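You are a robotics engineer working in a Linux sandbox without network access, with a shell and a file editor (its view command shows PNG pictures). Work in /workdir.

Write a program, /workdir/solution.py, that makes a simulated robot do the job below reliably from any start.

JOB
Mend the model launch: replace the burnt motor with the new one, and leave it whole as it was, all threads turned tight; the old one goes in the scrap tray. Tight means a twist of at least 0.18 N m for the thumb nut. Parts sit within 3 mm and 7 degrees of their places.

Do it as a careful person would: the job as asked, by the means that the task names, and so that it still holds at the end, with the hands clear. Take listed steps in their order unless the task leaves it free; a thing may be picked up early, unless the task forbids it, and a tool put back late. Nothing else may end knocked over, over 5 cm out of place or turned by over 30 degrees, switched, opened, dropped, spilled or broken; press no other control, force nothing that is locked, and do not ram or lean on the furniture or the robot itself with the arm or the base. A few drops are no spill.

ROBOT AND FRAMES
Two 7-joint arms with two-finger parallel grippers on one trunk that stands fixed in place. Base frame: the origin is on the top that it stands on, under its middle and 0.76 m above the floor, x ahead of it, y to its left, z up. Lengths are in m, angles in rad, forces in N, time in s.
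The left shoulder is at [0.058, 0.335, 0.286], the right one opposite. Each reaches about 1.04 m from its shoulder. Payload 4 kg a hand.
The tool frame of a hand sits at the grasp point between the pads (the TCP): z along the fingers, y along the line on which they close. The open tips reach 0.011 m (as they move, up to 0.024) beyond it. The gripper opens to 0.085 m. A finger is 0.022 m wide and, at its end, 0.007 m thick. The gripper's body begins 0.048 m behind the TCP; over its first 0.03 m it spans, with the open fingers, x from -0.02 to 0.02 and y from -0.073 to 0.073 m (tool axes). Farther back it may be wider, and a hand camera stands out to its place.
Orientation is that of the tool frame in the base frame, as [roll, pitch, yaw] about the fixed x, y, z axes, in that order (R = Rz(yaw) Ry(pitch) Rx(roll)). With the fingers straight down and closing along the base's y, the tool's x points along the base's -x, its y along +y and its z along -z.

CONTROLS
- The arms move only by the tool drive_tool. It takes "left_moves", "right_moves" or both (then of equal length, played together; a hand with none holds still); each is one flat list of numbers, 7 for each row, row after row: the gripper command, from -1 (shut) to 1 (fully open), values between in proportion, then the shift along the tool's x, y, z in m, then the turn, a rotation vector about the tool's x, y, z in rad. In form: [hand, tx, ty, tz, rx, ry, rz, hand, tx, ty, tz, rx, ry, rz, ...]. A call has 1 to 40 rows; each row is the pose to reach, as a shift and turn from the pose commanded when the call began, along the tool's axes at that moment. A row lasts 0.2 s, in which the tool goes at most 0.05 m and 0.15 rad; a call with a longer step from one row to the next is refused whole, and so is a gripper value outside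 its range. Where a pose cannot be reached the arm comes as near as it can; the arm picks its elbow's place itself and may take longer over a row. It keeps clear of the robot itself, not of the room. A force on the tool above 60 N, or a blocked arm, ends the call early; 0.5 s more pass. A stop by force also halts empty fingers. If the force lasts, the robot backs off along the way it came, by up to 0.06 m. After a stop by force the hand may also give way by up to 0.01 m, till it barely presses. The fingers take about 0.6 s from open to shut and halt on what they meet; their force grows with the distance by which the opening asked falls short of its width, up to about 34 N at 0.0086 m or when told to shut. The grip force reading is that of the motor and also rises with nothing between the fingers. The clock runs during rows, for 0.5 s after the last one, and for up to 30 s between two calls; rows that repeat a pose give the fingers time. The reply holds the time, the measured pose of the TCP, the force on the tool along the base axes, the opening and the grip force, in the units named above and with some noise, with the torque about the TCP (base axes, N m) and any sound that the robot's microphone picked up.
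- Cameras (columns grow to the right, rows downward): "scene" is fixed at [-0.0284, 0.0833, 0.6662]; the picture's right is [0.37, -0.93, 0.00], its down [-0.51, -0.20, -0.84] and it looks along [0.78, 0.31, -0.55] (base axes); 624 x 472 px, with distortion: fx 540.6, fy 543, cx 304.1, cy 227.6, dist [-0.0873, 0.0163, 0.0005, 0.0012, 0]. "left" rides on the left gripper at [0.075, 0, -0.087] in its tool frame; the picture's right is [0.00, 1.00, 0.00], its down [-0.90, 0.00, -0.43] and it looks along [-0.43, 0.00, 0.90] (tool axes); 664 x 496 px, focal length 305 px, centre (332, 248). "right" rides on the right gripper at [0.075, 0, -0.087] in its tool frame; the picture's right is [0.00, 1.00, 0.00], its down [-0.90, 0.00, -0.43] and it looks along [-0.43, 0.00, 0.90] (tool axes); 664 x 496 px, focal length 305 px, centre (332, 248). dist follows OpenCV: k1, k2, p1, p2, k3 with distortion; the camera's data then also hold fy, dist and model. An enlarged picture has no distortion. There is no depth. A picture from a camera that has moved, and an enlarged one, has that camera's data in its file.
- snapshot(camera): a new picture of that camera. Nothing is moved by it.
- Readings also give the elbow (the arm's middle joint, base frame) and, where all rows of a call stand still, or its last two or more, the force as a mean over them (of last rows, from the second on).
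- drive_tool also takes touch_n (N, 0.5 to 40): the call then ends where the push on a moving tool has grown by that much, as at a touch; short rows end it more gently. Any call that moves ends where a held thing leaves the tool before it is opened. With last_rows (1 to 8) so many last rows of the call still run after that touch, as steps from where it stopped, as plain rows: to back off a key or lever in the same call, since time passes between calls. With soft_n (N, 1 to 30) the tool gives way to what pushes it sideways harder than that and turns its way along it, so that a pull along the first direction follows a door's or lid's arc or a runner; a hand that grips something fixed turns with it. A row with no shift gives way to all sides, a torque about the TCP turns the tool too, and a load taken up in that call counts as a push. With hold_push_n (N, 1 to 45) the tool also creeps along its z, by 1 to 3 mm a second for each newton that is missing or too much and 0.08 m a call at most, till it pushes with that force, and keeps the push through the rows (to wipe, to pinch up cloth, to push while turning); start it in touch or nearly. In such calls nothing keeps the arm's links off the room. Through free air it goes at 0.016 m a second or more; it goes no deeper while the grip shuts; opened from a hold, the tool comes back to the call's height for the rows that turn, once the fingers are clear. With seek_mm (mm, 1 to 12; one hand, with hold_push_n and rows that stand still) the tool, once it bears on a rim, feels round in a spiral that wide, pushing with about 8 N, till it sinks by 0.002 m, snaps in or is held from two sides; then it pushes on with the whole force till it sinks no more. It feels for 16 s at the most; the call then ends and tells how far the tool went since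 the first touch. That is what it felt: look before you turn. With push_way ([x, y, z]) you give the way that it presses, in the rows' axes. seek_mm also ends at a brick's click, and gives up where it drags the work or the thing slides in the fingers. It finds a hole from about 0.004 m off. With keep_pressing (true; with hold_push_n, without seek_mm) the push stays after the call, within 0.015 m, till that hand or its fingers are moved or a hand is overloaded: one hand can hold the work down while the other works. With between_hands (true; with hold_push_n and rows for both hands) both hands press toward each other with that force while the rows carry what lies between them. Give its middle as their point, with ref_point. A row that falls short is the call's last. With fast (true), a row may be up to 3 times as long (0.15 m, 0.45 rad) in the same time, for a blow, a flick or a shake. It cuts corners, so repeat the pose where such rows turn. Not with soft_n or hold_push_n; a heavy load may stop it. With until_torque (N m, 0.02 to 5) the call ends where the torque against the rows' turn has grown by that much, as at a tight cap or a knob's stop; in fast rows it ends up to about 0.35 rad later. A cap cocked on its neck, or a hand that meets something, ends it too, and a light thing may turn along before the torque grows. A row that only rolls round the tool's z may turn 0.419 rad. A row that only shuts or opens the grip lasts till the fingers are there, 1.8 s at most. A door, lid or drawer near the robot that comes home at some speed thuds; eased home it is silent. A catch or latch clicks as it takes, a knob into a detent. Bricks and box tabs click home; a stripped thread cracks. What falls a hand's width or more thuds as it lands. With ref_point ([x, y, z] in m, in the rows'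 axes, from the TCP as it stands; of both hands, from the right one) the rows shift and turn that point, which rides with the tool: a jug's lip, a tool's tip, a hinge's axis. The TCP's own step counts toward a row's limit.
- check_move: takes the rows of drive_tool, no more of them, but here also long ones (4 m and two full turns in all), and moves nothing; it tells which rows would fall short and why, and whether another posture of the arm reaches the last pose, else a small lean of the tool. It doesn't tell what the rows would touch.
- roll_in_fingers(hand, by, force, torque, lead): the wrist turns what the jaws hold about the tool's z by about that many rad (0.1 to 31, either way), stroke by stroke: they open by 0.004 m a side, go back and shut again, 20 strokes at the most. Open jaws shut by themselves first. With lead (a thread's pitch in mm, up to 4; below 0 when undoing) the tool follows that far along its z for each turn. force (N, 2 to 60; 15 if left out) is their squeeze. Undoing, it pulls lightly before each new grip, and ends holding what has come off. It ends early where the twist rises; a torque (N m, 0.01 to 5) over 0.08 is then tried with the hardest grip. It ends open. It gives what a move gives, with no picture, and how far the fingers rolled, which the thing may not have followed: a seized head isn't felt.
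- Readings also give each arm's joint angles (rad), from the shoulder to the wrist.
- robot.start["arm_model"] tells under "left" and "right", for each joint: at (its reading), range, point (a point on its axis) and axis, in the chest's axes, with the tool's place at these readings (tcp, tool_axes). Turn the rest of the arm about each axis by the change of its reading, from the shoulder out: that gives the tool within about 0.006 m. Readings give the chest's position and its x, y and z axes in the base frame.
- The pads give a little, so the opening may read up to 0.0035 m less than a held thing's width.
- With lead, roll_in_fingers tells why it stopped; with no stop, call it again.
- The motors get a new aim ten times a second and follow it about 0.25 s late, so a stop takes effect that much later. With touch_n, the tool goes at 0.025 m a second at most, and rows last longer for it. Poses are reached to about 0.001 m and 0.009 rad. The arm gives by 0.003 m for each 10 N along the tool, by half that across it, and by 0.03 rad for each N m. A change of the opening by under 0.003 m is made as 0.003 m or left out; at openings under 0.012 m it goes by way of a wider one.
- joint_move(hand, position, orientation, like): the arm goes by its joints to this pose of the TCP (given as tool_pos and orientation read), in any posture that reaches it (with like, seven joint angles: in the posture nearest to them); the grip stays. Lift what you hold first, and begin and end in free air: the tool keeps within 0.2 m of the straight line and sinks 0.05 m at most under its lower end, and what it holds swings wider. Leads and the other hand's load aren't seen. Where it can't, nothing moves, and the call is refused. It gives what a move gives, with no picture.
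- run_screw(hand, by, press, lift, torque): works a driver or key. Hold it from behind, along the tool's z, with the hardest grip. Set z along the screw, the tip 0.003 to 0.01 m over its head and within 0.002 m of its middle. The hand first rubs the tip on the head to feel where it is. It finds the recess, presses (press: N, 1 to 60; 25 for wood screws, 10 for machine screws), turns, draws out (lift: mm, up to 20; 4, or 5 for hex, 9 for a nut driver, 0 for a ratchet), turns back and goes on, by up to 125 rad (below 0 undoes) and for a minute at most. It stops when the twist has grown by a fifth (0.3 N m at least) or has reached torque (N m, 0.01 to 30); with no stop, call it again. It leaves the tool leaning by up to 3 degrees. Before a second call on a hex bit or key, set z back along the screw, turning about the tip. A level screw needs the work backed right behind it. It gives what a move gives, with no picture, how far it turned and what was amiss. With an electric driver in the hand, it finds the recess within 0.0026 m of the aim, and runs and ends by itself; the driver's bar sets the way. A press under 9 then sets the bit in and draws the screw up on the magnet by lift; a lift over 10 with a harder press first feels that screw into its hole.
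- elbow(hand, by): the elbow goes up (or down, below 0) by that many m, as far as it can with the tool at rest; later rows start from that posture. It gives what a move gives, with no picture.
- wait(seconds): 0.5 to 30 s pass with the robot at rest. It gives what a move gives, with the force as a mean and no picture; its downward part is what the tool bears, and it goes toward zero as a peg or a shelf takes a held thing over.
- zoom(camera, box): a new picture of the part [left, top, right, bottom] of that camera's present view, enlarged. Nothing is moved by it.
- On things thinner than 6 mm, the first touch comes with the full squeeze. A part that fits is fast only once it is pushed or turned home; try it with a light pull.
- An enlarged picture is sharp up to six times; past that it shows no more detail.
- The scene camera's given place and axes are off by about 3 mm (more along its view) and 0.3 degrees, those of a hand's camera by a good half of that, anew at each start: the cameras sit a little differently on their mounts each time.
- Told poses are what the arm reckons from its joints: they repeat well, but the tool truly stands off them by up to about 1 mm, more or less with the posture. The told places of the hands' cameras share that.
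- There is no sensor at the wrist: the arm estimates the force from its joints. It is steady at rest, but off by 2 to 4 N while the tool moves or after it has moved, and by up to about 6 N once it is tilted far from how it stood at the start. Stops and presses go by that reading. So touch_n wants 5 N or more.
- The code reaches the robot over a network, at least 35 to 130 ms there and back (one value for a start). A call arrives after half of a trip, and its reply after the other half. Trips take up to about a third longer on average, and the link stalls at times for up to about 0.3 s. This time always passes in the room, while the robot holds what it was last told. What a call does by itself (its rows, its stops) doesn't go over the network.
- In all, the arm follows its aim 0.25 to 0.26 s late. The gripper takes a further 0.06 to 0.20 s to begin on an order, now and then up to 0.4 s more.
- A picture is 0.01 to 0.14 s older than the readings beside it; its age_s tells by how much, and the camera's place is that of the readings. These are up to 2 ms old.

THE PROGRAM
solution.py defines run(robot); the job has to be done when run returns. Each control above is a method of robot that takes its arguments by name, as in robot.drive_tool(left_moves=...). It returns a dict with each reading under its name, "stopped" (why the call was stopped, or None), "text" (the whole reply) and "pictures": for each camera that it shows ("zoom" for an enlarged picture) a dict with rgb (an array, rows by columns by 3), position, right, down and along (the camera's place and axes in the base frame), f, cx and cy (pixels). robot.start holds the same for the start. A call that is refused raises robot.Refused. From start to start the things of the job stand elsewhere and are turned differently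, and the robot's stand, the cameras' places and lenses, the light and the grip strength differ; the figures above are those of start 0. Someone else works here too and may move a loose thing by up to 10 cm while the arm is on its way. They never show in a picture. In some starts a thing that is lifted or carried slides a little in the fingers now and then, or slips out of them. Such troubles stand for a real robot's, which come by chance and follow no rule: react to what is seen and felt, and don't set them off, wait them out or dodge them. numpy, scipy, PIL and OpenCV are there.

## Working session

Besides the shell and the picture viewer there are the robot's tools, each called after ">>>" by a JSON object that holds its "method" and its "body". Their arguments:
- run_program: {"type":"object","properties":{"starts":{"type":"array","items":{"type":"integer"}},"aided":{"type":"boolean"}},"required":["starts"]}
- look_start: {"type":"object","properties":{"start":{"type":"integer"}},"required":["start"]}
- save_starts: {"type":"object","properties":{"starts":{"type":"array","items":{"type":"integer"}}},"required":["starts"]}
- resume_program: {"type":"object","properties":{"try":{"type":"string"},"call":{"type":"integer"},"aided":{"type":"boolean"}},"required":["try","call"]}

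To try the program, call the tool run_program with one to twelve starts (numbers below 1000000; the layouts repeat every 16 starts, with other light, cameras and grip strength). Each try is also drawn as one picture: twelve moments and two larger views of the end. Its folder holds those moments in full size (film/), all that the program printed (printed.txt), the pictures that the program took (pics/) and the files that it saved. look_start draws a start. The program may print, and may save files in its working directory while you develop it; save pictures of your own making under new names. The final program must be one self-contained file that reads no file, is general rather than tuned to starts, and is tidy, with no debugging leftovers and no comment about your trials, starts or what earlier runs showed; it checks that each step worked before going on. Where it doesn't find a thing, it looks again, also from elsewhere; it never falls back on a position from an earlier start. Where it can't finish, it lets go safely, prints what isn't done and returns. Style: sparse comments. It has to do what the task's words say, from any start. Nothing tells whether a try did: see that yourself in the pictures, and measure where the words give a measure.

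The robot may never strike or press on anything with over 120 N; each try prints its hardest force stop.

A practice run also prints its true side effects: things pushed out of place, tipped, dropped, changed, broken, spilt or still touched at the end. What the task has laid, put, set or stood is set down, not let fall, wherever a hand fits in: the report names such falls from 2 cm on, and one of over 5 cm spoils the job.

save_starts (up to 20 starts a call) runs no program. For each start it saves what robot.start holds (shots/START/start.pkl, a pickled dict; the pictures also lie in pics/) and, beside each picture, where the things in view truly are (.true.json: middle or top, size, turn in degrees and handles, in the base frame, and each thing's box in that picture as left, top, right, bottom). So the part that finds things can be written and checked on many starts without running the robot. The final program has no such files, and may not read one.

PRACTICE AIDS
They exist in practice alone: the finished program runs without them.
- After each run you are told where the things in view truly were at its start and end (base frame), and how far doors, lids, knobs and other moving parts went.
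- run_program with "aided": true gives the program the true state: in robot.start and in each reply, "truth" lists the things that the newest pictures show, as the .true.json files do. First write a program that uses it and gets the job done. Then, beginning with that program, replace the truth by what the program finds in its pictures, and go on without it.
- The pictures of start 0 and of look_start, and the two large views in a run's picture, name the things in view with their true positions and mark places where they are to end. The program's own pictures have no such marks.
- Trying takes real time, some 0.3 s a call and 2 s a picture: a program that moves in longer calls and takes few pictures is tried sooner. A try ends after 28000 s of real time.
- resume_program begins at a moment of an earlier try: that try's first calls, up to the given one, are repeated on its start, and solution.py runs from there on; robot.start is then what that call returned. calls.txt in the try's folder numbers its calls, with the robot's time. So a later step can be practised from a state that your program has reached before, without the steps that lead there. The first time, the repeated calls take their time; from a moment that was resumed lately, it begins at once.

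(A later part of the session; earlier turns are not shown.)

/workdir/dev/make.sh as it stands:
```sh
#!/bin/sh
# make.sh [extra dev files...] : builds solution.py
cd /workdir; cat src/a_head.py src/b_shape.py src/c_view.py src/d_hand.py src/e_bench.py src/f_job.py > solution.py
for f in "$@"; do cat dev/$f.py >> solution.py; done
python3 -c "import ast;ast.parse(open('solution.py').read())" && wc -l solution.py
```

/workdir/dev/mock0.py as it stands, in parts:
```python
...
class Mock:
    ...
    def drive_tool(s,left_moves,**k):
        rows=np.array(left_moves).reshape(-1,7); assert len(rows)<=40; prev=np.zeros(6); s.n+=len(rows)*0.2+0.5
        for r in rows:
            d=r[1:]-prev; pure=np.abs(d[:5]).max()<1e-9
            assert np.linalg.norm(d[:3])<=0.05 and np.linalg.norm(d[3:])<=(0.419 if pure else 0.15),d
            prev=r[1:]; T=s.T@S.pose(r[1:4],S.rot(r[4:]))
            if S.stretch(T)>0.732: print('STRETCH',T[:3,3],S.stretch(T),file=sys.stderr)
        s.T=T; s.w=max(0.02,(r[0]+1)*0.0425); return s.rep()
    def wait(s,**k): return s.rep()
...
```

```bash
cd /workdir && for s in 244 245 247 251 253; do echo "== $s"; n=$(grep -n roll_in_fingers runs/052_start$s/calls.txt | head -1 | cut -d: -f1); sed -n "$((n-45)),$((n+8))p" runs/052_start$s/calls.txt | awk '{printf "%s:%s:%s  ", $1,$2,substr($4,1,5)} END {print ""}'; done; cat dev/hooks.py | head -80; cat dev/lg.sh
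```

```text
== 244
208:386.0:drive  209:388.0:drive  210:390.5:drive  211:391.7:drive  212:396.1:drive  213:397.0:drive  214:401.6:drive  215:402.4:drive  216:403.5:drive  217:408.0:drive  218:408.9:drive  219:413.3:drive  220:414.1:drive  221:415.8:drive  222:420.9:drive  223:422.6:drive  224:427.0:drive  225:427.8:drive  226:428.8:drive  227:433.1:drive  228:434.1:drive  229:438.6:drive  230:439.3:drive  231:440.5:drive  232:445.6:drive  233:447.3:drive  234:451.7:drive  235:452.5:drive  236:454.1:drive  237:458.6:drive  238:459.6:drive  239:463.9:drive  240:464.7:drive  241:466.3:drive  242:471.4:drive  243:473.1:drive  244:477.5:drive  245:478.3:drive  246:479.4:drive  247:483.8:drive  248:484.8:drive  249:489.1:drive  250:489.9:drive  251:490.6:drive  252:494.4:drive  253:524.0:roll_  254:525.1:drive  255:526.1:drive  256:527.1:drive  257:528.4:drive  258:529.7:drive  259:530.9:drive  260:532.1:drive  261:532.2:zoom  
== 245
198:382.1:zoom  199:382.5:zoom  200:383.4:drive  201:384.2:drive  202:385.0:drive  203:385.7:drive  204:386.6:drive  205:387.3:drive  206:388.1:drive  207:388.9:drive  208:389.6:drive  209:392.1:drive  210:393.0:drive  211:394.6:drive  212:395.8:drive  213:397.0:drive  214:397.0:zoom  215:400.1:drive  216:400.1:zoom  217:405.1:drive  218:405.2:zoom  219:406.1:drive  220:406.8:drive  221:407.6:drive  222:409.6:drive  223:412.0:drive  224:413.1:drive  225:417.5:drive  226:418.5:drive  227:422.9:drive  228:423.6:drive  229:424.8:drive  230:431.5:drive  231:432.9:drive  232:437.2:drive  233:438.0:drive  234:439.0:drive  235:443.9:drive  236:445.4:drive  237:449.8:drive  238:450.6:drive  239:451.5:drive  240:453.0:drive  241:454.0:drive  242:456.4:drive  243:505.1:roll_  244:563.2:roll_  245:589.4:roll_  246:590.5:drive  247:594.7:drive  248:595.7:drive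  249:607.4:roll_  250:608.6:drive  251:609.5:drive  
== 247
284:530.5:drive  285:532.8:drive  286:533.9:drive  287:535.5:drive  288:539.3:drive  289:540.5:drive  290:540.5:zoom  291:543.6:drive  292:543.6:zoom  293:548.4:drive  294:548.5:zoom  295:549.9:drive  296:552.3:drive  297:553.2:drive  298:554.6:drive  299:554.7:zoom  300:560.0:drive  301:560.1:zoom  302:560.4:zoom  303:561.3:drive  304:562.1:drive  305:562.9:drive  306:563.6:drive  307:564.4:drive  308:565.2:drive  309:565.9:drive  310:566.7:drive  311:567.5:drive  312:569.6:drive  313:570.8:drive  314:572.4:drive  315:573.8:drive  316:575.2:drive  317:575.2:zoom  318:578.2:drive  319:578.3:zoom  320:582.3:drive  321:582.4:zoom  322:583.2:drive  323:585.2:drive  324:587.7:drive  325:588.9:drive  326:591.7:drive  327:592.8:drive  328:594.4:drive  329:643.1:roll_  330:700.7:roll_  331:759.4:roll_  332:774.6:roll_  333:775.8:drive  334:776.8:drive  335:777.8:drive  336:778.7:drive  337:780.1:drive  
== 251
244:454.9:zoom  245:457.4:drive  246:458.3:drive  247:459.9:drive  248:461.1:drive  249:462.2:drive  250:462.3:zoom  251:465.3:drive  252:465.6:zoom  253:469.9:drive  254:469.9:zoom  255:470.8:drive  256:471.5:drive  257:472.4:drive  258:473.2:drive  259:473.9:drive  260:475.9:drive  261:478.2:drive  262:479.1:drive  263:486.2:drive  264:487.9:drive  265:492.2:drive  266:493.0:drive  267:493.9:drive  268:498.2:drive  269:499.2:drive  270:503.4:drive  271:504.2:drive  272:505.1:drive  273:509.4:drive  274:510.4:drive  275:514.6:drive  276:515.4:drive  277:516.3:drive  278:523.0:drive  279:524.7:drive  280:529.1:drive  281:529.8:drive  282:531.0:drive  283:536.2:drive  284:538.1:drive  285:542.5:drive  286:543.2:drive  287:544.0:drive  288:547.9:drive  289:596.5:roll_  290:636.1:roll_  291:637.2:drive  292:638.2:drive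  293:639.1:drive  294:640.1:drive  295:641.4:drive  296:643.5:drive  297:645.6:drive  
== 253
189:378.9:zoom  190:382.0:drive  191:382.3:zoom  192:385.5:drive  193:385.6:zoom  194:387.1:drive  195:389.6:drive  196:390.8:drive  197:392.3:drive  198:392.4:zoom  199:397.7:drive  200:397.8:zoom  201:398.3:zoom  202:399.3:drive  203:400.2:drive  204:401.0:drive  205:403.3:drive  206:404.6:drive  207:405.7:drive  208:407.4:drive  209:408.9:drive  210:410.1:drive  211:410.4:zoom  212:413.6:drive  213:413.7:zoom  214:418.3:drive  215:418.5:zoom  216:419.4:drive  217:420.3:drive  218:422.3:drive  219:424.8:drive  220:425.9:drive  221:431.7:drive  222:433.6:drive  223:438.1:drive  224:438.9:drive  225:440.2:drive  226:446.1:drive  227:447.2:drive  228:451.6:drive  229:452.5:drive  230:453.7:drive  231:457.9:drive  232:459.0:drive  233:460.1:drive  234:508.7:roll_  235:566.7:roll_  236:594.3:roll_  237:595.4:drive  238:596.4:drive  239:597.7:drive  240:598.8:drive  241:600.2:drive  242:602.2:drive  


# ================= dev hooks (never in the final program)
import os, sys, time, pickle, traceback
_OFF = {'launch hull': [-.0157, 0, -.05], 'scrap tray': [0, 0, -.014], 'thumb nut': [0, 0, .0025], 'motor clamp': [0, 0, 0],
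        'burnt motor': [-.0075, 0, 0], 'new motor': [-.0075, 0, 0]}
_TR, _ST = {}, dict(t=0, n=0, depth=0, pics=[], worker=None, drops=0)
_CALLS = open('readings.txt', 'w', buffering=1)
def _log(*a): print(f"{_ST['t']:6.1f} #{_ST['n']:<4}" + ' ' * _ST['depth'], *a)
def _mm(v): return '(' + ' '.join(f'{x*1e3:.1f}' for x in v) + ')'
def _err(name, T):
    name = 'launch hull' if name == 'launch' else name
    if T is None: return 'None'
    t = _TR.get(name); s = f'at {_mm(T[:3,3])} yaw {heading(T)/DEG:.1f} tilt {angle(T[:3,2], Z)/DEG:.1f}'
    if t and 'centre' in t: s += f" | err {_mm((T @ inv(pose(_OFF[name])))[:3,3] - t['centre'])} tyaw {t['yaw']} ttilt {t.get('tilt')}"
    return s
class _Spy:
    def __init__(s, r): s._r = r; s.start = r.start; s.Refused = r.Refused; s._see(r.start)
    def _see(s, rep):
        _ST['t'] = rep.get('t', _ST['t'])
        for t in rep.get('truth', []): _TR[t['name']] = t
    def __getattr__(s, k):
        def call(**kw):
            _ST['n'] += 1
            try: rep = getattr(s._r, k)(**kw)
            except s.Refused as e: _log('REFUSED', k, e); raise
            s._see(rep); w = _ST['worker']; _ST['q'] = rep.get('left_joint angles', _ST.get('q'))
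            if 'left_tool_pos' in rep: _CALLS.write(f"{_ST['n']} {_ST['t']} {k} {rep['left_tool_pos']} {rep['left_orientation']} F{rep['left_force']} T{rep['left_ft_torque']} w{rep['left_gripper_width']} g{rep['left_grasp_force']} q{rep['left_joint angles']} e{rep['left_elbow']} {rep.get('sound', '')}\n")
            if rep.get('stopped') or 'out of reach' in rep['text'] or k in ('roll_in_fingers', 'joint_move') or 'hold_push_n' in kw:
                _log('STOP', k, rep.get('stopped'), rep.get('left_tool_pos'), rep.get('left_force'), rep.get('left_joint angles'),
                     '' if 'asked' in str(rep.get('stopped')) and k == 'drive_tool' else ' | '.join(l for l in rep['text'].split('\n') if l and not l.startswith(('right', 'chest', 'left_', 't:')))[:400])
            for pic in rep.get('pictures', {}).values():
                d = {a: b for a, b in pic.items() if a != 'rgb'}
                d.update(n=_ST['n'], tool=w.hand.pose, width=w.hand.width, truth=dict(_TR), mount=w.mount, white=w.white, held=w.held and w.held.name, grip=w.grip,
                         poses={t.name: t.pose for t in (w.bench.boat, w.bench.tray, *w.bench.parts)}, png=cv2.imencode('.png', pic['rgb'])[1], tag=_ST.get('tag'))
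                _ST['pics'].append(d)
            return rep
        return call
def _wrap(owner, name, before=None, after=None):
    f = getattr(owner, name) if owner else globals()[name]
    def g(*a, **k):
        if before: _log(name, before(*a, **k))
        _ST['depth'] += bool(before); t0 = time.process_time()
        if before: _ST['tag'] = name
        try: r = f(*a, **k)
        finally: _ST['depth'] -= bool(before)
        if after and (txt := after(r, *a, **k)): _log(name, '->', txt, f'[{time.process_time()-t0:.0f}s]' if time.process_time()-t0 > 8 else '')
        return r
    if owner: setattr(owner, name, g)
    else: globals()[name] = g
def _tool(T): return f'{_mm(T[:3,3])} lean {lean_of(T)/DEG:.0f} wrist {np.round(np.degrees(wrist_angles(T)))}'
_wrap(Worker, 'calibrate', None, lambda r, w, p: f'{r} {_mm(w.mount[:3,3]-MOUNT[:3,3])}')
_wrap(Worker, 'survey', lambda w: '', lambda r, w: '; '.join(_err(t.name, t.pose) for t in (w.bench.boat, w.bench.tray, w.bench.new)))
_wrap(Worker, 'bring', lambda w, p, g: f'{p.name} -> {g} ========')
_wrap(Worker, 'locate', lambda w, t: t.name)
_wrap(Worker, 'spot', None, lambda r, w, t, v, *a: f'{r[0]:.2f} {_err(t.name, r[1])}')
_wrap(Worker, 'track_boat', None, lambda r, w, v, *a: (r or len(v) == 1) and f"{r} n{len(v)} {support(w.bench.boat.shape, w.bench.boat.pose, v, w.bench.others(w.bench.boat))[0]:.2f} {_err('launch', w.bench.boat.pose)}")
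_wrap(Worker, 'feel_grip', None, lambda r, w: f"{w.grip_known} grip {_mm(w.grip[:3,3])} {_err(w.held.name, w.hand.pose @ w.grip)}")
_wrap(None, 'credit', None, lambda r, *a: _ST.update(credit=r))
_wrap(Worker, 'pick', lambda w, p, T, wd, op: f'{p.name} {_tool(T)} width {wd*1e3:.0f} open {op*1e3:.0f} gap {w.bench.hand_gap(op, T)*1e3:.1f}')
_wrap(Worker, 'close_on', None, lambda r, w, p, *a: f"width {w.hand.width*1e3:.1f} grip {_mm(w.grip[:3,3])} credit {_ST.get('credit', 0):.2f}")
_wrap(Worker, 'drag', lambda w, p: p.name)
_wrap(Bench, 'dragging', None, lambda r, b, p: f'{_tool(r[0])} {_mm(r[1])} gap {b.hand_gap(0, r[0], p)*1e3:.1f}')
_wrap(Worker, 'put', lambda w, g: g)
_wrap(Worker, 'lower', None, lambda r, w, T, l: f'{r} aim {_tool(T)} off {_mm(w.hand.pose[:3,3]-T[:3,3])}')
_wrap(Worker, 'recover', lambda w, t: repr(t))
_wrap(Worker, 'resists', None, lambda r, w: str(r))
_wrap(Worker, 'unscrew', lambda w: '')
_wrap(Worker, 'tighten', lambda w: '', lambda r, w: str(r))
_init = Worker.__init__
def _new(w, r): _ST['worker'] = w; _init(w, r)
Worker.__init__ = _new
_run = run
def run(robot):
    out = sys.stdout; sys.stdout = open('log.txt', 'w', buffering=1)
    try: _run(_Spy(robot))
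    except Exception as e: traceback.print_exc(file=sys.stdout); print('CRASH', repr(e), file=out)
    finally: pickle.dump(_ST['pics'], open('data.pkl', 'wb'))
    _log('END'); sys.stdout.close(); sys.stdout = out
    print(*[l.strip()[:150] for l in open('log.txt') if not l[0].isspace() and not l[0].isdigit()], sep=' / ')
#!/bin/sh
# lg.sh run [grep -v pattern] : compact log
sed -E 's/stopped in row [0-9]+ \(left hand\): //; s/the force on the tool changed by as much as was asked[^[]*/TOUCH /; s/; the commanded pose[^[]*/ /; s/ tilt 0.0 \| err/ err/; s/ \| err/ err/; s/ +/ /g' /workdir/runs/$1/log.txt | grep -v "track_boat -> False n1" | cut -c1-${2:-170}
```

```bash
cd /workdir && ls -d runs/0{4,5}*_* | sed 's/_.*//' | sort -u | tr '\n' ' '; echo; for r in 044 045 046 047 048 049 050 051 052; do printf "$r: "; for d in runs/${r}_*; do printf "%s:%s " ${d##*start} $(grep -c roll_in_fingers $d/calls.txt); done; echo; done
```

```text
runs/040 runs/041 runs/042 runs/043 runs/044 runs/045 runs/046 runs/047 runs/048 runs/049 runs/050 runs/051 runs/052 
044: 240:0 
045: 240:0 
046: 240:0 
047: 240:0 
048: 240:0 
049: 240:0 
050: 240:0 
051: 221:1 222:1 223:1 226:2 228:1 230:1 231:1 233:1 234:1 235:2 236:2 240:1 
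052: 244:1 245:4 246:1 247:4 248:1 249:1 250:1 251:2 252:1 253:3 254:1 255:1 
```

```bash
cd /workdir && for r in $(ls -d runs/*_* | sed 's/_.*//' | sort -u); do n=$(cat ${r}_*/calls.txt | grep -c roll_in_fingers); [ $n -gt 0 ] && { printf "$r: "; for d in ${r}_*; do printf "%s:%s " ${d##*start} $(grep -c roll_in_fingers $d/calls.txt); done; echo; }; done; cat runs/052_start247/calls.txt | sed -n 318,335p; ls runs/052_start247/pics | tail -20
```

```text
runs/003: 9:1 
runs/004: 9:4 
runs/005: 9:4 
runs/006: 9:4 
runs/007: 9:4 
runs/011: 32:4 33:4 34:6 39:3 46:3 48:6 49:6 55:3 62:3 64:3 71:6 78:7 
runs/012: 32:1 34:1 71:1 78:1 
runs/014: 100:5 101:5 102:5 103:5 104:7 105:5 106:5 107:5 108:5 109:5 110:7 111:7 
runs/016: 112:1 113:1 114:1 115:3 116:1 117:1 
runs/017: 118:2 119:1 120:0 121:1 122:1 123:0 124:1 125:1 126:1 127:1 
runs/018: 128:1 129:0 130:1 131:0 132:0 133:2 134:0 136:1 139:0 142:0 
runs/026: 144:1 145:1 146:3 147:2 148:1 149:1 150:2 151:1 152:2 153:1 154:3 155:2 
runs/027: 156:2 157:1 158:4 159:4 160:2 161:1 162:1 163:1 164:2 165:3 166:2 167:2 
runs/028: 200:3 201:1 202:3 203:1 204:3 205:1 206:2 207:1 208:1 209:1 210:2 211:2 
runs/029: 203:1 
runs/030: 203:1 
runs/031: 168:2 169:1 170:3 171:2 172:1 173:2 
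runs/032: 176:2 177:1 178:3 179:1 180:2 181:1 182:2 183:2 187:1 189:1 190:2 191:3 
runs/033: 191:3 
runs/034: 191:4 
runs/035: 191:3 
runs/036: 220:1 221:1 222:2 223:1 224:2 225:1 226:1 227:1 228:1 229:1 230:1 231:1 
runs/041: 200:1 221:1 222:1 225:1 226:1 227:1 
runs/042: 222:1 224:1 225:3 226:2 230:1 231:1 
runs/043: 232:1 233:1 234:1 235:2 236:2 237:1 238:2 239:2 240:1 241:2 242:3 243:1 
runs/051: 221:1 222:1 223:1 226:2 228:1 230:1 231:1 233:1 234:1 235:2 236:2 240:1 
runs/052: 244:1 245:4 246:1 247:4 248:1 249:1 250:1 251:2 252:1 253:3 254:1 255:1 
318 578.2 s drive_tool
319 578.3 s zoom
320 582.3 s drive_tool
321 582.4 s zoom
322 583.2 s drive_tool
323 585.2 s drive_tool
324 587.7 s drive_tool
325 588.9 s drive_tool
326 591.7 s drive_tool
327 592.8 s drive_tool
328 594.4 s drive_tool
329 643.1 s roll_in_fingers
330 700.7 s roll_in_fingers
331 759.4 s roll_in_fingers
332 774.6 s roll_in_fingers
333 775.8 s drive_tool
334 776.8 s drive_tool
335 777.8 s drive_tool
361_zoom.json
361_zoom.png
364_zoom.json
364_zoom.png
366_zoom.json
366_zoom.png
388_zoom.json
388_zoom.png
390_zoom.json
390_zoom.png
392_zoom.json
392_zoom.png
394_zoom.json
394_zoom.png
396_zoom.json
396_zoom.png
398_zoom.json
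398_zoom.png
401_zoom.json
401_zoom.png
```

```bash
cd /workdir && ls dev old | head -100; grep -l "until_torque" dev/* old/* 2>/dev/null; for s in 245 247 251 253 246; do echo "== $s"; n=$(grep -n roll_in_fingers runs/052_start$s/calls.txt | tail -1 | cut -d: -f1); sed -n "$((n)),$((n+9))p" runs/052_start$s/calls.txt | awk '{printf "%s:%s:%s  ", $1,$2,substr($4,1,5)} END {print ""}'; done
```

```text
dev:
P.pkl
ba.py
base.py
collect1.py
common.py
comp.py
data.py
dots.py
drill.py
ed.py
forcedrag.py
goaldrop.py
grid.py
hooks.py
lg.sh
lib.py
make.sh
mock0.py
models.py
mounts.pkl
ortho.py
rough.py
sheet.py
short.py
show.py
slide.py
stop.py
t_203.py
t_203b.py
t_240.py
t_boat.py
t_depth.py
t_drop.py
t_feel.py
t_fing.py
t_insp.py
t_moved.py
t_over.py
t_plan.py
t_replay.py
t_settle.py
t_slid.py
t_spot.py
t_stuck.py

old:
solution_v20_clean.py
solution_v21_clean.py
solution_v22_clean.py
solution_v23_clean.py
src_v18
src_v19
src_v23_before_edits
dev/base.py
dev/rough.py
old/solution_v20_clean.py
old/solution_v21_clean.py
old/solution_v22_clean.py
old/solution_v23_clean.py
== 245
249:607.4:roll_  250:608.6:drive  251:609.5:drive  252:610.7:drive  253:611.7:drive  254:613.0:drive  255:614.8:drive  256:616.1:drive  257:616.2:zoom  258:619.3:drive  
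== 247
332:774.6:roll_  333:775.8:drive  334:776.8:drive  335:777.8:drive  336:778.7:drive  337:780.1:drive  338:781.3:drive  339:782.5:drive  340:782.5:zoom  341:785.6:drive  
== 251
290:636.1:roll_  291:637.2:drive  292:638.2:drive  293:639.1:drive  294:640.1:drive  295:641.4:drive  296:643.5:drive  297:645.6:drive  298:645.6:zoom  299:648.6:drive  
== 253
236:594.3:roll_  237:595.4:drive  238:596.4:drive  239:597.7:drive  240:598.8:drive  241:600.2:drive  242:602.2:drive  243:603.5:drive  244:603.6:zoom  245:606.7:drive  
== 246
266:594.2:roll_  267:595.4:drive  268:596.4:drive  269:597.5:drive  270:598.5:drive  271:599.9:drive  272:601.3:drive  273:602.5:drive  274:602.6:zoom  275:605.7:drive  
```

```bash
cd /workdir && cat > dev/measure_twist.py <<'E'
import numpy as np
def run(robot):
    still = [-1, 0, 0, 0, 0, 0, 0]
    t0 = robot.wait(seconds=1)['left_ft_torque'][2]
    robot.drive_tool(left_moves=still)
    out = []
    for i in range(26):
        r = robot.drive_tool(left_moves=[-1, 0, 0, 0, 0, 0, -0.012] * 4)
        out.append((round(np.degrees(r['left_orientation'][2]), 1), round(r['left_ft_torque'][2] - t0, 2)))
    print('width', r['left_gripper_width'], 'yaw/torque', ' '.join(f'{a}/{b}' for a, b in out))
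E
cmp solution.py old/solution_v23_clean.py && cp dev/measure_twist.py solution.py
```

```text
(no output)
```

>>> {"method": "resume_program", "body": {"try": "052_start247", "call": 335, "aided": false}}

```text
start 247: the program ran to its end; ended at 816 s after 28 calls; force stops 0; side effects: ln nut is still touched; picture: runs/053_start247/film.png
truly, at the start (base frame, m): launch hull middle [0.736, 0.496, 0.03], turned 3.0 degrees; new motor middle [0.624, 0.276, -0.008], turned -105.0 degrees; motor clamp middle [0.725, 0.495, 0.062], turned 3.0 degrees; thumb nut middle [0.72, 0.495, 0.075], turned 3.0 degrees; burnt motor middle [0.764, 0.497, 0.045], turned 3.0 degrees; scrap tray top [0.799, 0.318, -0.016], turned 141.0 degrees; launch leaflet middle [0.754, 0.755, 0.113], turned -1.0 degrees
truly, at the end (base frame, m): launch hull middle [0.736, 0.495, 0.03], turned 4.0 degrees; new motor middle [0.764, 0.498, 0.045], turned 4.0 degrees; motor clamp middle [0.726, 0.495, 0.062], turned 4.0 degrees; thumb nut middle [0.72, 0.494, 0.075], turned -84.0 degrees; burnt motor middle [0.807, 0.317, -0.004], turned -12.0 degrees; scrap tray top [0.799, 0.318, -0.016], turned 141.0 degrees; scrap tray middle [0.799, 0.318, -0.006], turned 141.0 degrees; launch leaflet middle [0.754, 0.755, 0.113], turned -1.0 degrees; green lead middle [0.994, 0.443, -0.018]; green plug middle [0.994, 0.626, -0.014], turned 0.0 degrees; green plug middle [0.994, 0.26, -0.014], turned -180.0 degrees
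width 0.0248 yaw/torque -78.2/-0.06 -77.5/-0.15 -76.7/-0.19 -76.2/-0.15 -75.5/-0.17 -74.7/-0.13 -74.2/-0.16 -73.4/-0.16 -72.6/-0.08 -71.8/-0.07 -71.3/-0.18 -70.5/-0.05 -70.0/-0.11 -69.2/-0.1 -68.4/-0.11 -67.9/-0.12 -67.1/-0.06 -66.6/-0.07 -65.8/-0.08 -64.8/-0.09 -64.5/-0.08 -63.5/-0.09 -63.0/-0.09 -62.2/-0.11 -61.6/-0.11 -60.7/-0.12
```

>>> {"method": "resume_program", "body": {"try": "052_start245", "call": 252, "aided": false}}

```text
start 245: the program ran to its end; ended at 649 s after 28 calls; force stops 0; side effects: ln nut is still touched; picture: runs/054_start245/film.png
truly, at the start (base frame, m): launch hull middle [0.731, 0.474, 0.03], turned -4.0 degrees; new motor middle [0.619, 0.332, -0.008], turned -64.0 degrees; motor clamp middle [0.72, 0.475, 0.062], turned -4.0 degrees; thumb nut middle [0.715, 0.475, 0.075], turned -4.0 degrees; burnt motor middle [0.759, 0.472, 0.045], turned -4.0 degrees; scrap tray top [0.747, 0.331, -0.016], turned -178.0 degrees; launch leaflet middle [0.744, 0.757, 0.113], turned -1.0 degrees
truly, at the end (base frame, m): launch hull middle [0.732, 0.474, 0.03], turned -4.0 degrees; new motor middle [0.759, 0.472, 0.045], turned -4.0 degrees; motor clamp middle [0.721, 0.475, 0.062], turned -4.0 degrees; thumb nut middle [0.716, 0.475, 0.075], turned 103.0 degrees; burnt motor middle [0.751, 0.329, -0.004], turned -3.0 degrees; scrap tray top [0.747, 0.331, -0.016], turned -178.0 degrees; scrap tray middle [0.747, 0.331, -0.006], turned -178.0 degrees; launch leaflet middle [0.744, 0.757, 0.113], turned -1.0 degrees; green lead middle [0.994, 0.493, -0.018]; green plug middle [0.994, 0.31, -0.014], turned -180.0 degrees; green plug middle [0.994, 0.676, -0.014], turned 0.0 degrees; blue plug middle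 [1.107, 0.382, -0.014], turned 90.0 degrees; yellow plug middle [1.104, 0.327, -0.014], turned 90.0 degrees
width 0.0248 yaw/torque -25.8/-0.06 -25.2/-0.26 -24.4/-0.27 -23.7/-0.08 -22.9/-0.32 -22.5/-0.25 -21.7/-0.23 -20.9/-0.2 -20.1/-0.27 -19.7/-0.17 -18.9/-0.3 -18.1/-0.18 -17.7/-0.23 -16.9/-0.23 -16.1/-0.29 -15.3/-0.32 -14.8/-0.28 -14.0/-0.19 -13.4/-0.16 -12.5/-0.11 -12.0/-0.28 -11.1/-0.35 -10.5/-0.37 -9.9/-0.3 -8.9/-0.06 -8.5/-0.33
```

>>> {"method": "resume_program", "body": {"try": "052_start246", "call": 269, "aided": false}}

```text
start 246: the program ran to its end; ended at 638 s after 28 calls; force stops 0; side effects: ln nut is still touched; picture: runs/055_start246/film.png
truly, at the start (base frame, m): launch hull middle [0.699, 0.459, 0.03], turned 15.0 degrees; new motor middle [0.612, 0.268, -0.008], turned -159.0 degrees; motor clamp middle [0.688, 0.456, 0.062], turned 15.0 degrees; thumb nut middle [0.683, 0.454, 0.075], turned 15.0 degrees; burnt motor middle [0.725, 0.466, 0.045], turned 15.0 degrees; scrap tray top [0.754, 0.28, -0.016], turned -5.0 degrees
truly, at the end (base frame, m): launch hull middle [0.698, 0.459, 0.03], turned 15.0 degrees; new motor middle [0.724, 0.466, 0.045], turned 15.0 degrees; motor clamp middle [0.688, 0.456, 0.062], turned 15.0 degrees; thumb nut middle [0.683, 0.454, 0.075], turned -104.0 degrees; burnt motor middle [0.762, 0.28, -0.004], turned 1.0 degrees; scrap tray top [0.754, 0.28, -0.016], turned -5.0 degrees; scrap tray middle [0.754, 0.28, -0.006], turned -5.0 degrees; launch leaflet middle [0.736, 0.705, 0.113], turned 3.0 degrees; green lead middle [0.994, 0.443, -0.018]; green plug middle [0.994, 0.626, -0.014], turned 0.0 degrees; green plug middle [0.994, 0.26, -0.014], turned -180.0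 degrees
width 0.0252 yaw/torque -8.3/-0.18 -7.5/-0.22 -7.0/-0.35 -6.2/-0.3 -5.3/-0.35 -4.9/-0.19 -4.1/-0.02 -3.3/-0.32 -2.8/-0.33 -1.9/-0.04 -1.5/-0.24 -0.6/-0.1 -0.1/-0.1 0.8/-0.3 1.3/0.06 2.2/-0.29 2.9/-0.13 3.4/0.08 4.4/-0.32 4.8/-0.08 5.8/-0.09 6.2/0.01 7.2/-0.18 7.7/0.04 8.3/-0.22 9.0/0.09
```

```bash
cd /workdir && dev/make.sh && cmp solution.py old/solution_v23_clean.py && cmp solution.py runs/052_start247/solution.py && echo restored
```

```text
1716 solution.py
restored
```

```bash
cd /workdir && cat > dev/measure_twist.py <<'E'
import numpy as np
def run(robot):
    op = 2 * 0.036 / 0.085 - 1
    def steps(g, d, n, tag):
        out = []
        for i in range(n):
            r = robot.drive_tool(left_moves=[g, 0, 0, 0, 0, 0, d] * 4)
            out.append((round(np.degrees(r['left_orientation'][2]), 1), r['left_ft_torque'][2]))
        print(tag, 'w', r['left_gripper_width'], 'F', r['left_force'], 'q7', r['left_joint angles'][6], ' '.join(f'{a}/{b:.2f}' for a, b in out))
    print('rest', robot.wait(seconds=1)['left_ft_torque'])
    steps(op, -0.03, 8, 'open back')
    steps(op, 0.03, 8, 'open forth')
    robot.drive_tool(left_moves=[-1, 0, 0, 0, 0, 0, 0])
    steps(-1, -0.03, 20, 'shut back')
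    steps(-1, -0.1, 20, 'shut back')
    steps(-1, 0.1, 20, 'shut forth')
    steps(-1, 0.03, 20, 'shut forth')
E
cp dev/measure_twist.py solution.py
```

```text
(no output)
```

>>> {"method": "resume_program", "body": {"try": "052_start247", "call": 335, "aided": false}}

```text
start 247: the program ran to its end; ended at 912 s after 98 calls; force stops 0; side effects: ln nut is still touched; picture: runs/056_start247/film.png
truly, at the start (base frame, m): launch hull middle [0.736, 0.496, 0.03], turned 3.0 degrees; new motor middle [0.624, 0.276, -0.008], turned -105.0 degrees; motor clamp middle [0.725, 0.495, 0.062], turned 3.0 degrees; thumb nut middle [0.72, 0.495, 0.075], turned 3.0 degrees; burnt motor middle [0.764, 0.497, 0.045], turned 3.0 degrees; scrap tray top [0.799, 0.318, -0.016], turned 141.0 degrees; launch leaflet middle [0.754, 0.755, 0.113], turned -1.0 degrees
truly, at the end (base frame, m): launch hull middle [0.736, 0.495, 0.03], turned 4.0 degrees; new motor middle [0.764, 0.498, 0.045], turned 4.0 degrees; motor clamp middle [0.726, 0.495, 0.062], turned 4.0 degrees; thumb nut middle [0.72, 0.494, 0.075], turned -100.0 degrees; burnt motor middle [0.807, 0.317, -0.004], turned -12.0 degrees; scrap tray top [0.799, 0.318, -0.016], turned 141.0 degrees; scrap tray middle [0.799, 0.318, -0.006], turned 141.0 degrees; launch leaflet middle [0.754, 0.755, 0.113], turned -1.0 degrees; green lead middle [0.994, 0.443, -0.018]; green plug middle [0.994, 0.626, -0.014], turned 0.0 degrees; green plug middle [0.994, 0.26, -0.014], turned -180.0 degrees
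rest [0.11, 0.35, 0.32]
open back w 0.0359 F [1.5, 0.3, 0.2] q7 1.304 -76.9/0.33 -75.2/0.34 -73.4/0.30 -71.9/0.23 -70.1/0.11 -68.3/0.02 -66.8/-0.01 -64.6/-0.03
open forth w 0.0359 F [0.9, 0.7, -1.2] q7 1.531 -66.4/0.03 -68.3/0.07 -69.9/0.05 -71.6/0.06 -73.3/0.22 -75.2/0.22 -76.7/0.21 -78.5/0.17
shut back w 0.0248 F [3.7, 1.7, -0.1] q7 0.976 -77.4/0.09 -75.6/0.19 -73.8/0.07 -72.1/0.03 -70.3/0.18 -68.3/0.12 -66.9/0.07 -65.1/0.06 -63.3/0.08 -61.7/0.03 -59.9/0.03 -58.0/0.12 -56.5/0.03 -54.5/0.09 -53.1/0.02 -51.0/0.01 -49.6/0.00 -47.8/0.04 -46.2/0.06 -44.5/0.05
shut back w 0.0248 F [3.3, 2.9, 0.0] q7 -0.899 -38.6/0.09 -32.8/0.02 -27.2/-0.07 -21.4/0.01 -15.8/-0.06 -10.1/0.28 -4.2/0.34 1.7/0.37 7.5/0.33 13.1/0.25 18.6/0.15 24.4/0.17 30.3/0.19 36.1/0.24 41.9/0.18 47.8/0.24 53.0/0.16 58.8/0.32 64.6/0.27 70.5/0.22
shut forth w 0.0248 F [1.4, 1.4, 0.9] q7 0.969 64.8/0.22 59.1/0.15 53.2/0.24 47.5/0.19 42.0/0.20 36.2/0.18 30.5/0.01 24.8/0.09 19.1/0.09 13.2/0.03 7.7/0.04 1.7/0.06 -3.9/0.26 -9.8/0.30 -15.4/0.27 -20.9/0.20 -26.9/0.19 -32.7/0.11 -38.3/0.06 -44.0/0.03
shut forth w 0.0252 F [1.1, 0.3, -0.1] q7 1.522 -45.8/0.11 -47.4/0.08 -49.2/0.05 -51.0/0.08 -52.7/0.13 -54.2/0.06 -56.2/0.11 -57.6/0.08 -59.5/0.02 -61.0/0.27 -62.7/0.21 -64.6/0.23 -66.5/0.29 -68.1/0.32 -69.6/0.30 -71.3/0.28 -73.2/0.32 -74.6/0.35 -76.3/0.42 -78.1/0.40
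```

>>> {"method": "resume_program", "body": {"try": "052_start245", "call": 252, "aided": false}}

```text
start 245: the program ran to its end; ended at 745 s after 98 calls; force stops 0; side effects: ln nut is still touched; picture: runs/057_start245/film.png
truly, at the start (base frame, m): launch hull middle [0.731, 0.474, 0.03], turned -4.0 degrees; new motor middle [0.619, 0.332, -0.008], turned -64.0 degrees; motor clamp middle [0.72, 0.475, 0.062], turned -4.0 degrees; thumb nut middle [0.715, 0.475, 0.075], turned -4.0 degrees; burnt motor middle [0.759, 0.472, 0.045], turned -4.0 degrees; scrap tray top [0.747, 0.331, -0.016], turned -178.0 degrees; launch leaflet middle [0.744, 0.757, 0.113], turned -1.0 degrees
truly, at the end (base frame, m): launch hull middle [0.732, 0.474, 0.03], turned -4.0 degrees; new motor middle [0.759, 0.472, 0.045], turned -4.0 degrees; motor clamp middle [0.721, 0.475, 0.062], turned -4.0 degrees; thumb nut middle [0.716, 0.475, 0.075], turned 88.0 degrees; burnt motor middle [0.751, 0.329, -0.004], turned -3.0 degrees; scrap tray top [0.747, 0.331, -0.016], turned -178.0 degrees; scrap tray middle [0.747, 0.331, -0.006], turned -178.0 degrees; launch leaflet middle [0.744, 0.757, 0.113], turned -1.0 degrees; green lead middle [0.994, 0.493, -0.018]; green plug middle [0.994, 0.31, -0.014], turned -180.0 degrees; green plug middle [0.994, 0.676, -0.014], turned 0.0 degrees; blue plug middle [1.107, 0.382, -0.014], turned 90.0 degrees; yellow plug middle [1.104, 0.327, -0.014], turned 90.0 degrees
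rest [0.17, -0.05, 0.13]
open back w 0.036 F [0.1, -0.9, 0.0] q7 0.436 -24.4/0.16 -22.9/0.21 -21.0/0.21 -19.1/0.09 -17.6/0.08 -16.0/0.11 -14.1/0.14 -12.6/0.09
open forth w 0.036 F [-0.3, -0.4, -0.2] q7 0.654 -14.1/0.10 -15.9/0.10 -17.4/0.02 -19.2/-0.03 -21.1/-0.08 -22.6/-0.05 -24.4/0.00 -26.2/-0.05
shut back w 0.0248 F [-0.5, -1.5, -0.4] q7 0.103 -24.9/-0.33 -23.0/-0.38 -21.5/-0.31 -19.7/-0.22 -17.8/-0.20 -16.2/-0.20 -14.3/-0.23 -12.5/-0.10 -10.8/-0.05 -9.2/0.05 -7.3/-0.07 -5.8/-0.11 -3.9/0.14 -2.4/0.12 -0.5/-0.01 1.2/0.03 3.0/0.12 4.5/0.18 6.4/0.06 7.9/-0.04
shut back w 0.0248 F [-3.9, 1.8, 1.1] q7 -1.754 14.0/0.10 19.6/-0.05 25.4/0.12 31.1/0.01 36.9/-0.17 42.7/-0.15 48.4/-0.11 54.3/0.00 59.7/0.06 65.4/0.03 71.5/-0.03 76.9/-0.15 82.9/-0.02 88.5/0.07 94.0/0.10 99.9/-0.06 105.5/-0.14 111.2/-0.01 117.2/0.06 123.0/0.14
shut forth w 0.0248 F [-0.3, -0.9, 1.3] q7 0.093 117.3/0.05 111.5/-0.01 106.0/-0.03 100.3/0.05 94.2/0.16 88.8/0.07 82.8/0.16 77.3/0.00 71.5/0.34 65.8/0.12 59.9/0.13 54.3/0.03 48.5/-0.10 42.7/0.00 37.0/0.05 31.3/0.07 25.6/0.16 19.7/0.14 14.3/0.13 8.4/0.16
shut forth w 0.0248 F [0.6, -0.3, 0.3] q7 0.641 6.8/0.14 4.8/0.19 3.4/0.13 1.4/0.08 -0.1/0.15 -1.9/0.29 -3.7/0.21 -5.6/0.03 -7.0/0.18 -8.8/0.06 -10.5/0.18 -12.0/0.30 -13.7/0.30 -15.5/0.26 -17.2/0.29 -18.8/0.33 -20.5/0.27 -22.3/0.18 -24.1/0.24 -25.7/0.30
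```

>>> {"method": "resume_program", "body": {"try": "052_start246", "call": 269, "aided": false}}

```text
start 246: the program ran to its end; ended at 738 s after 98 calls; force stops 0; side effects: ln nut is still touched; picture: runs/058_start246/film.png
truly, at the start (base frame, m): launch hull middle [0.699, 0.459, 0.03], turned 15.0 degrees; new motor middle [0.612, 0.268, -0.008], turned -159.0 degrees; motor clamp middle [0.688, 0.456, 0.062], turned 15.0 degrees; thumb nut middle [0.683, 0.454, 0.075], turned 15.0 degrees; burnt motor middle [0.725, 0.466, 0.045], turned 15.0 degrees; scrap tray top [0.754, 0.28, -0.016], turned -5.0 degrees
truly, at the end (base frame, m): launch hull middle [0.698, 0.459, 0.03], turned 15.0 degrees; new motor middle [0.724, 0.466, 0.045], turned 15.0 degrees; motor clamp middle [0.688, 0.456, 0.062], turned 15.0 degrees; thumb nut middle [0.683, 0.454, 0.075], turned -119.0 degrees; burnt motor middle [0.762, 0.28, -0.004], turned 1.0 degrees; scrap tray top [0.754, 0.28, -0.016], turned -5.0 degrees; scrap tray middle [0.754, 0.28, -0.006], turned -5.0 degrees; launch leaflet middle [0.736, 0.705, 0.113], turned 3.0 degrees; green lead middle [0.994, 0.443, -0.018]; green plug middle [0.994, 0.626, -0.014], turned 0.0 degrees; green plug middle [0.994, 0.26, -0.014], turned -180.0 degrees
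rest [0.2, -0.21, 0.09]
open back w 0.036 F [0.8, -0.3, -1.1] q7 0.246 -6.8/0.15 -5.3/-0.07 -3.6/0.08 -1.8/0.05 -0.1/0.08 1.8/0.03 3.3/0.09 5.0/0.05
open forth w 0.036 F [0.7, 0.5, -1.0] q7 0.454 3.5/-0.06 1.6/-0.03 -0.2/0.06 -1.7/-0.02 -3.4/0.11 -5.2/0.05 -7.0/0.04 -8.5/0.08
shut back w 0.0248 F [0.6, -0.4, -0.8] q7 -0.084 -7.3/-0.06 -5.5/-0.25 -3.9/-0.08 -2.1/0.03 -0.5/-0.14 1.5/0.04 3.1/-0.15 4.8/0.03 6.5/-0.10 8.5/0.06 10.0/-0.12 11.9/0.10 13.6/-0.03 15.4/-0.14 17.1/0.06 18.8/0.05 20.4/0.00 22.1/0.02 23.7/-0.13 25.7/0.02
shut back w 0.0248 F [1.2, 0.8, -2.1] q7 -1.895 31.3/0.10 36.9/0.07 42.8/-0.07 48.8/0.07 54.5/0.08 60.1/-0.05 65.8/-0.04 71.6/0.12 77.3/0.10 83.1/0.03 88.5/0.04 94.5/0.10 100.3/0.06 105.7/0.04 111.7/0.15 117.4/0.03 123.1/0.00 128.9/0.04 134.7/0.10 140.2/0.07
shut forth w 0.0248 F [0.9, -0.2, -1.9] q7 -0.086 134.6/0.03 128.8/0.10 123.0/-0.05 117.4/-0.02 111.9/0.04 106.1/0.08 100.2/0.10 94.4/0.03 88.9/0.03 83.0/0.00 77.2/0.04 71.5/0.07 65.8/-0.02 60.0/0.10 54.5/0.13 49.0/0.07 42.9/0.03 37.2/-0.04 31.6/0.14 25.9/0.12
shut forth w 0.0252 F [1.8, 1.1, -1.5] q7 0.442 23.9/0.11 22.6/0.07 20.8/0.08 18.9/0.06 17.2/0.14 15.5/0.00 13.9/0.15 12.0/-0.02 10.6/0.22 8.6/0.16 7.2/0.09 5.2/0.24 3.8/0.29 2.1/0.20 0.2/0.12 -1.6/0.25 -3.0/0.28 -4.9/0.38 -6.6/0.17 -8.2/0.37
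```

```bash
cd /workdir && dev/make.sh && cmp solution.py old/solution_v23_clean.py && echo restored
```

```text
1716 solution.py
restored
```

```bash
cd /workdir && cat > dev/measure_twist.py <<'E'
import numpy as np
def run(robot):
    d, n, cycles = 0.052, 13, 12
    r = robot.drive_tool(left_moves=[-1, 0, 0, 0, 0, 0, 0])
    y0 = r['left_orientation'][2]
    T, A = np.zeros((cycles, 2, n)), np.zeros((cycles, 2, n))
    for c in range(cycles):
        for k, s in enumerate((-1, 1)):
            for i in range(n):
                r = robot.drive_tool(left_moves=[-1, 0, 0, 0, 0, 0, s * d])
                T[c, k, i], A[c, k, i] = r['left_ft_torque'][2], np.degrees(r['left_orientation'][2] - y0)
    np.savez('twist.npz', T=T, A=A)
    np.set_printoptions(precision=2, suppress=True, linewidth=200)
    print('back  angle', A[:, 0].mean(0)); print('back  torque', T[:, 0].mean(0))
    print('forth angle', A[:, 1].mean(0)[::-1]); print('forth torque', T[:, 1].mean(0)[::-1])
    print('sd', T.std(0).mean())
E
cp dev/measure_twist.py solution.py
```

```text
(no output)
```

>>> {"method": "resume_program", "body": {"try": "052_start247", "call": 335, "aided": false}}

```text
start 247: the program ran to its end; ended at 1021 s after 313 calls; force stops 0; side effects: ln nut is still touched; picture: runs/059_start247/film.png
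truly, at the start (base frame, m): launch hull middle [0.736, 0.496, 0.03], turned 3.0 degrees; new motor middle [0.624, 0.276, -0.008], turned -105.0 degrees; motor clamp middle [0.725, 0.495, 0.062], turned 3.0 degrees; thumb nut middle [0.72, 0.495, 0.075], turned 3.0 degrees; burnt motor middle [0.764, 0.497, 0.045], turned 3.0 degrees; scrap tray top [0.799, 0.318, -0.016], turned 141.0 degrees; launch leaflet middle [0.754, 0.755, 0.113], turned -1.0 degrees
truly, at the end (base frame, m): launch hull middle [0.736, 0.495, 0.03], turned 4.0 degrees; new motor middle [0.763, 0.498, 0.045], turned 4.0 degrees; motor clamp middle [0.725, 0.495, 0.062], turned 4.0 degrees; thumb nut middle [0.72, 0.494, 0.075], turned -100.0 degrees; burnt motor middle [0.807, 0.317, -0.004], turned -12.0 degrees; scrap tray top [0.799, 0.318, -0.016], turned 141.0 degrees; scrap tray middle [0.799, 0.318, -0.006], turned 141.0 degrees; launch leaflet middle [0.754, 0.755, 0.113], turned -1.0 degrees; green lead middle [0.994, 0.443, -0.018]; green plug middle [0.994, 0.626, -0.014], turned 0.0 degrees; green plug middle [0.994, 0.26, -0.014], turned -180.0 degrees
back  angle [ 2.33  5.45  8.47 11.46 14.51 17.6  20.55 23.58 26.63 29.51 32.57 35.63 38.58]
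back  torque [-0.08 -0.03 -0.02 -0.02  0.   -0.    0.02  0.04  0.03  0.03  0.06  0.09  0.07]
forth angle [ 0.74  3.68  6.62  9.53 12.38 15.38 18.27 21.31 24.15 27.28 30.03 33.06 36.04]
forth torque [0.62 0.57 0.47 0.42 0.37 0.38 0.36 0.32 0.26 0.27 0.24 0.25 0.22]
sd 0.09004452297022178
```

>>> {"method": "resume_program", "body": {"try": "052_start245", "call": 252, "aided": false}}

```text
start 245: the program ran to its end; ended at 854 s after 313 calls; force stops 0; side effects: ln nut is still touched; picture: runs/060_start245/film.png
truly, at the start (base frame, m): launch hull middle [0.731, 0.474, 0.03], turned -4.0 degrees; new motor middle [0.619, 0.332, -0.008], turned -64.0 degrees; motor clamp middle [0.72, 0.475, 0.062], turned -4.0 degrees; thumb nut middle [0.715, 0.475, 0.075], turned -4.0 degrees; burnt motor middle [0.759, 0.472, 0.045], turned -4.0 degrees; scrap tray top [0.747, 0.331, -0.016], turned -178.0 degrees; launch leaflet middle [0.744, 0.757, 0.113], turned -1.0 degrees
truly, at the end (base frame, m): launch hull middle [0.732, 0.474, 0.03], turned -4.0 degrees; new motor middle [0.759, 0.472, 0.045], turned -4.0 degrees; motor clamp middle [0.721, 0.475, 0.062], turned -4.0 degrees; thumb nut middle [0.716, 0.475, 0.075], turned 88.0 degrees; burnt motor middle [0.751, 0.329, -0.004], turned -3.0 degrees; scrap tray top [0.747, 0.331, -0.016], turned -178.0 degrees; scrap tray middle [0.747, 0.331, -0.006], turned -178.0 degrees; launch leaflet middle [0.744, 0.757, 0.113], turned -1.0 degrees; green lead middle [0.994, 0.493, -0.018]; green plug middle [0.994, 0.31, -0.014], turned -180.0 degrees; green plug middle [0.994, 0.676, -0.014], turned 0.0 degrees; blue plug middle [1.107, 0.382, -0.014], turned 90.0 degrees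; yellow plug middle [1.104, 0.327, -0.014], turned 90.0 degrees
back  angle [ 2.25  5.35  8.45 11.48 14.5  17.59 20.52 23.58 26.63 29.52 32.53 35.6  38.59]
back  torque [-0.31 -0.27 -0.21 -0.17 -0.1  -0.06 -0.1  -0.12 -0.11 -0.05 -0.08  0.01 -0.06]
forth angle [ 0.79  3.72  6.61  9.54 12.47 15.41 18.25 21.19 24.1  27.2  30.02 33.07 35.96]
forth torque [0.48 0.37 0.34 0.32 0.24 0.19 0.17 0.2  0.17 0.13 0.13 0.1  0.07]
sd 0.10037745758622262
```

>>> {"method": "resume_program", "body": {"try": "052_start246", "call": 269, "aided": false}}

```text
start 246: the program ran to its end; ended at 861 s after 313 calls; force stops 0; side effects: ln nut is still touched; picture: runs/061_start246/film.png
truly, at the start (base frame, m): launch hull middle [0.699, 0.459, 0.03], turned 15.0 degrees; new motor middle [0.612, 0.268, -0.008], turned -159.0 degrees; motor clamp middle [0.688, 0.456, 0.062], turned 15.0 degrees; thumb nut middle [0.683, 0.454, 0.075], turned 15.0 degrees; burnt motor middle [0.725, 0.466, 0.045], turned 15.0 degrees; scrap tray top [0.754, 0.28, -0.016], turned -5.0 degrees
truly, at the end (base frame, m): launch hull middle [0.698, 0.459, 0.03], turned 15.0 degrees; new motor middle [0.724, 0.466, 0.045], turned 15.0 degrees; motor clamp middle [0.688, 0.456, 0.062], turned 15.0 degrees; thumb nut middle [0.683, 0.454, 0.075], turned -120.0 degrees; burnt motor middle [0.762, 0.28, -0.004], turned 1.0 degrees; scrap tray top [0.754, 0.28, -0.016], turned -5.0 degrees; scrap tray middle [0.754, 0.28, -0.006], turned -5.0 degrees; launch leaflet middle [0.736, 0.705, 0.113], turned 3.0 degrees; green lead middle [0.994, 0.443, -0.018]; green plug middle [0.994, 0.626, -0.014], turned 0.0 degrees; green plug middle [0.994, 0.26, -0.014], turned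 -180.0 degrees
back  angle [ 2.15  5.33  8.38 11.34 14.32 17.44 20.46 23.52 26.48 29.45 32.44 35.51 38.54]
back  torque [-0.29 -0.29 -0.18 -0.15 -0.1  -0.08 -0.1  -0.06 -0.04 -0.05 -0.04 -0.03 -0.03]
forth angle [ 0.8   3.64  6.54  9.48 12.36 15.24 18.19 21.05 24.   27.03 30.01 32.99 35.96]
forth torque [0.42 0.43 0.38 0.28 0.26 0.26 0.23 0.2  0.14 0.2  0.13 0.13 0.13]
sd 0.08530400262431045
```

```bash
cd /workdir && dev/make.sh && cmp solution.py old/solution_v23_clean.py && echo restored
```

```text
1716 solution.py
restored
```

```bash
cd /workdir && cat > dev/measure_over.py <<'E'
import numpy as np
def run(robot):
    r = robot.drive_tool(left_moves=[-1, 0, 0, 0, 0, 0, 0])
    y0 = r['left_orientation'][2]
    out = []
    for i in range(36):
        r = robot.drive_tool(left_moves=[-1, 0, 0, 0, 0, 0, 0.026, -1, 0, 0, 0, 0, 0, 0.052])
        out.append(f"{np.degrees(r['left_orientation'][2] - y0):.0f}/{r['left_ft_torque'][2]:.2f}/{r['left_gripper_width']*1e3:.1f}" + ''.join(' [' + l + ']' for l in r['text'].split('\n') if 'sound' in l or 'crack' in l))
    print(' '.join(out))
E
cp dev/measure_over.py solution.py
```

```text
(no output)
```

>>> {"method": "resume_program", "body": {"try": "052_start246", "call": 269, "aided": false}}

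```text
start 246: the program ran to its end; ended at 636 s after 37 calls; force stops 0; side effects: ln nut is still touched; picture: runs/062_start246/film.png
truly, at the start (base frame, m): launch hull middle [0.699, 0.459, 0.03], turned 15.0 degrees; new motor middle [0.612, 0.268, -0.008], turned -159.0 degrees; motor clamp middle [0.688, 0.456, 0.062], turned 15.0 degrees; thumb nut middle [0.683, 0.454, 0.075], turned 15.0 degrees; burnt motor middle [0.725, 0.466, 0.045], turned 15.0 degrees; scrap tray top [0.754, 0.28, -0.016], turned -5.0 degrees
truly, at the end (base frame, m): launch hull middle [0.698, 0.459, 0.03], turned 15.0 degrees; new motor middle [0.724, 0.466, 0.045], turned 15.0 degrees; motor clamp middle [0.688, 0.456, 0.062], turned 15.0 degrees; thumb nut middle [0.683, 0.454, 0.075], turned -145.0 degrees; burnt motor middle [0.762, 0.28, -0.004], turned 1.0 degrees; scrap tray top [0.754, 0.28, -0.016], turned -5.0 degrees; scrap tray middle [0.754, 0.28, -0.006], turned -5.0 degrees; launch leaflet middle [0.736, 0.705, 0.113], turned 3.0 degrees; green lead middle [0.994, 0.443, -0.018]; green plug middle [0.994, 0.626, -0.014], turned 0.0 degrees; green plug middle [0.994, 0.26, -0.014], turned -180.0 degrees
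-2/0.46/25.2 -5/0.62/25.2 -8/0.68/25.2 -11/0.64/25.2 -14/0.64/25.2 -17/0.77/25.2 -20/0.84/25.2 -23/0.72/25.6 -26/0.63/26.0 -29/0.59/26.0 -32/0.61/26.5 -35/0.62/26.7 -38/0.42/26.7 -41/0.32/26.7 -44/0.35/26.7 -47/0.37/26.7 -51/0.27/26.7 -53/0.27/26.5 -56/0.07/26.5 -60/0.07/26.0 -63/-0.02/25.6 -65/0.38/25.2 -68/0.56/25.2 -70/0.69/25.6 -74/0.70/26.0 -76/0.56/26.0 -79/0.54/26.5 -82/0.59/26.7 -86/0.48/26.7 -89/0.46/26.7 -92/0.41/26.7 -95/0.27/26.7 -98/0.30/26.7 -101/0.21/26.5 -104/0.21/26.5 -107/0.06/26.0
```

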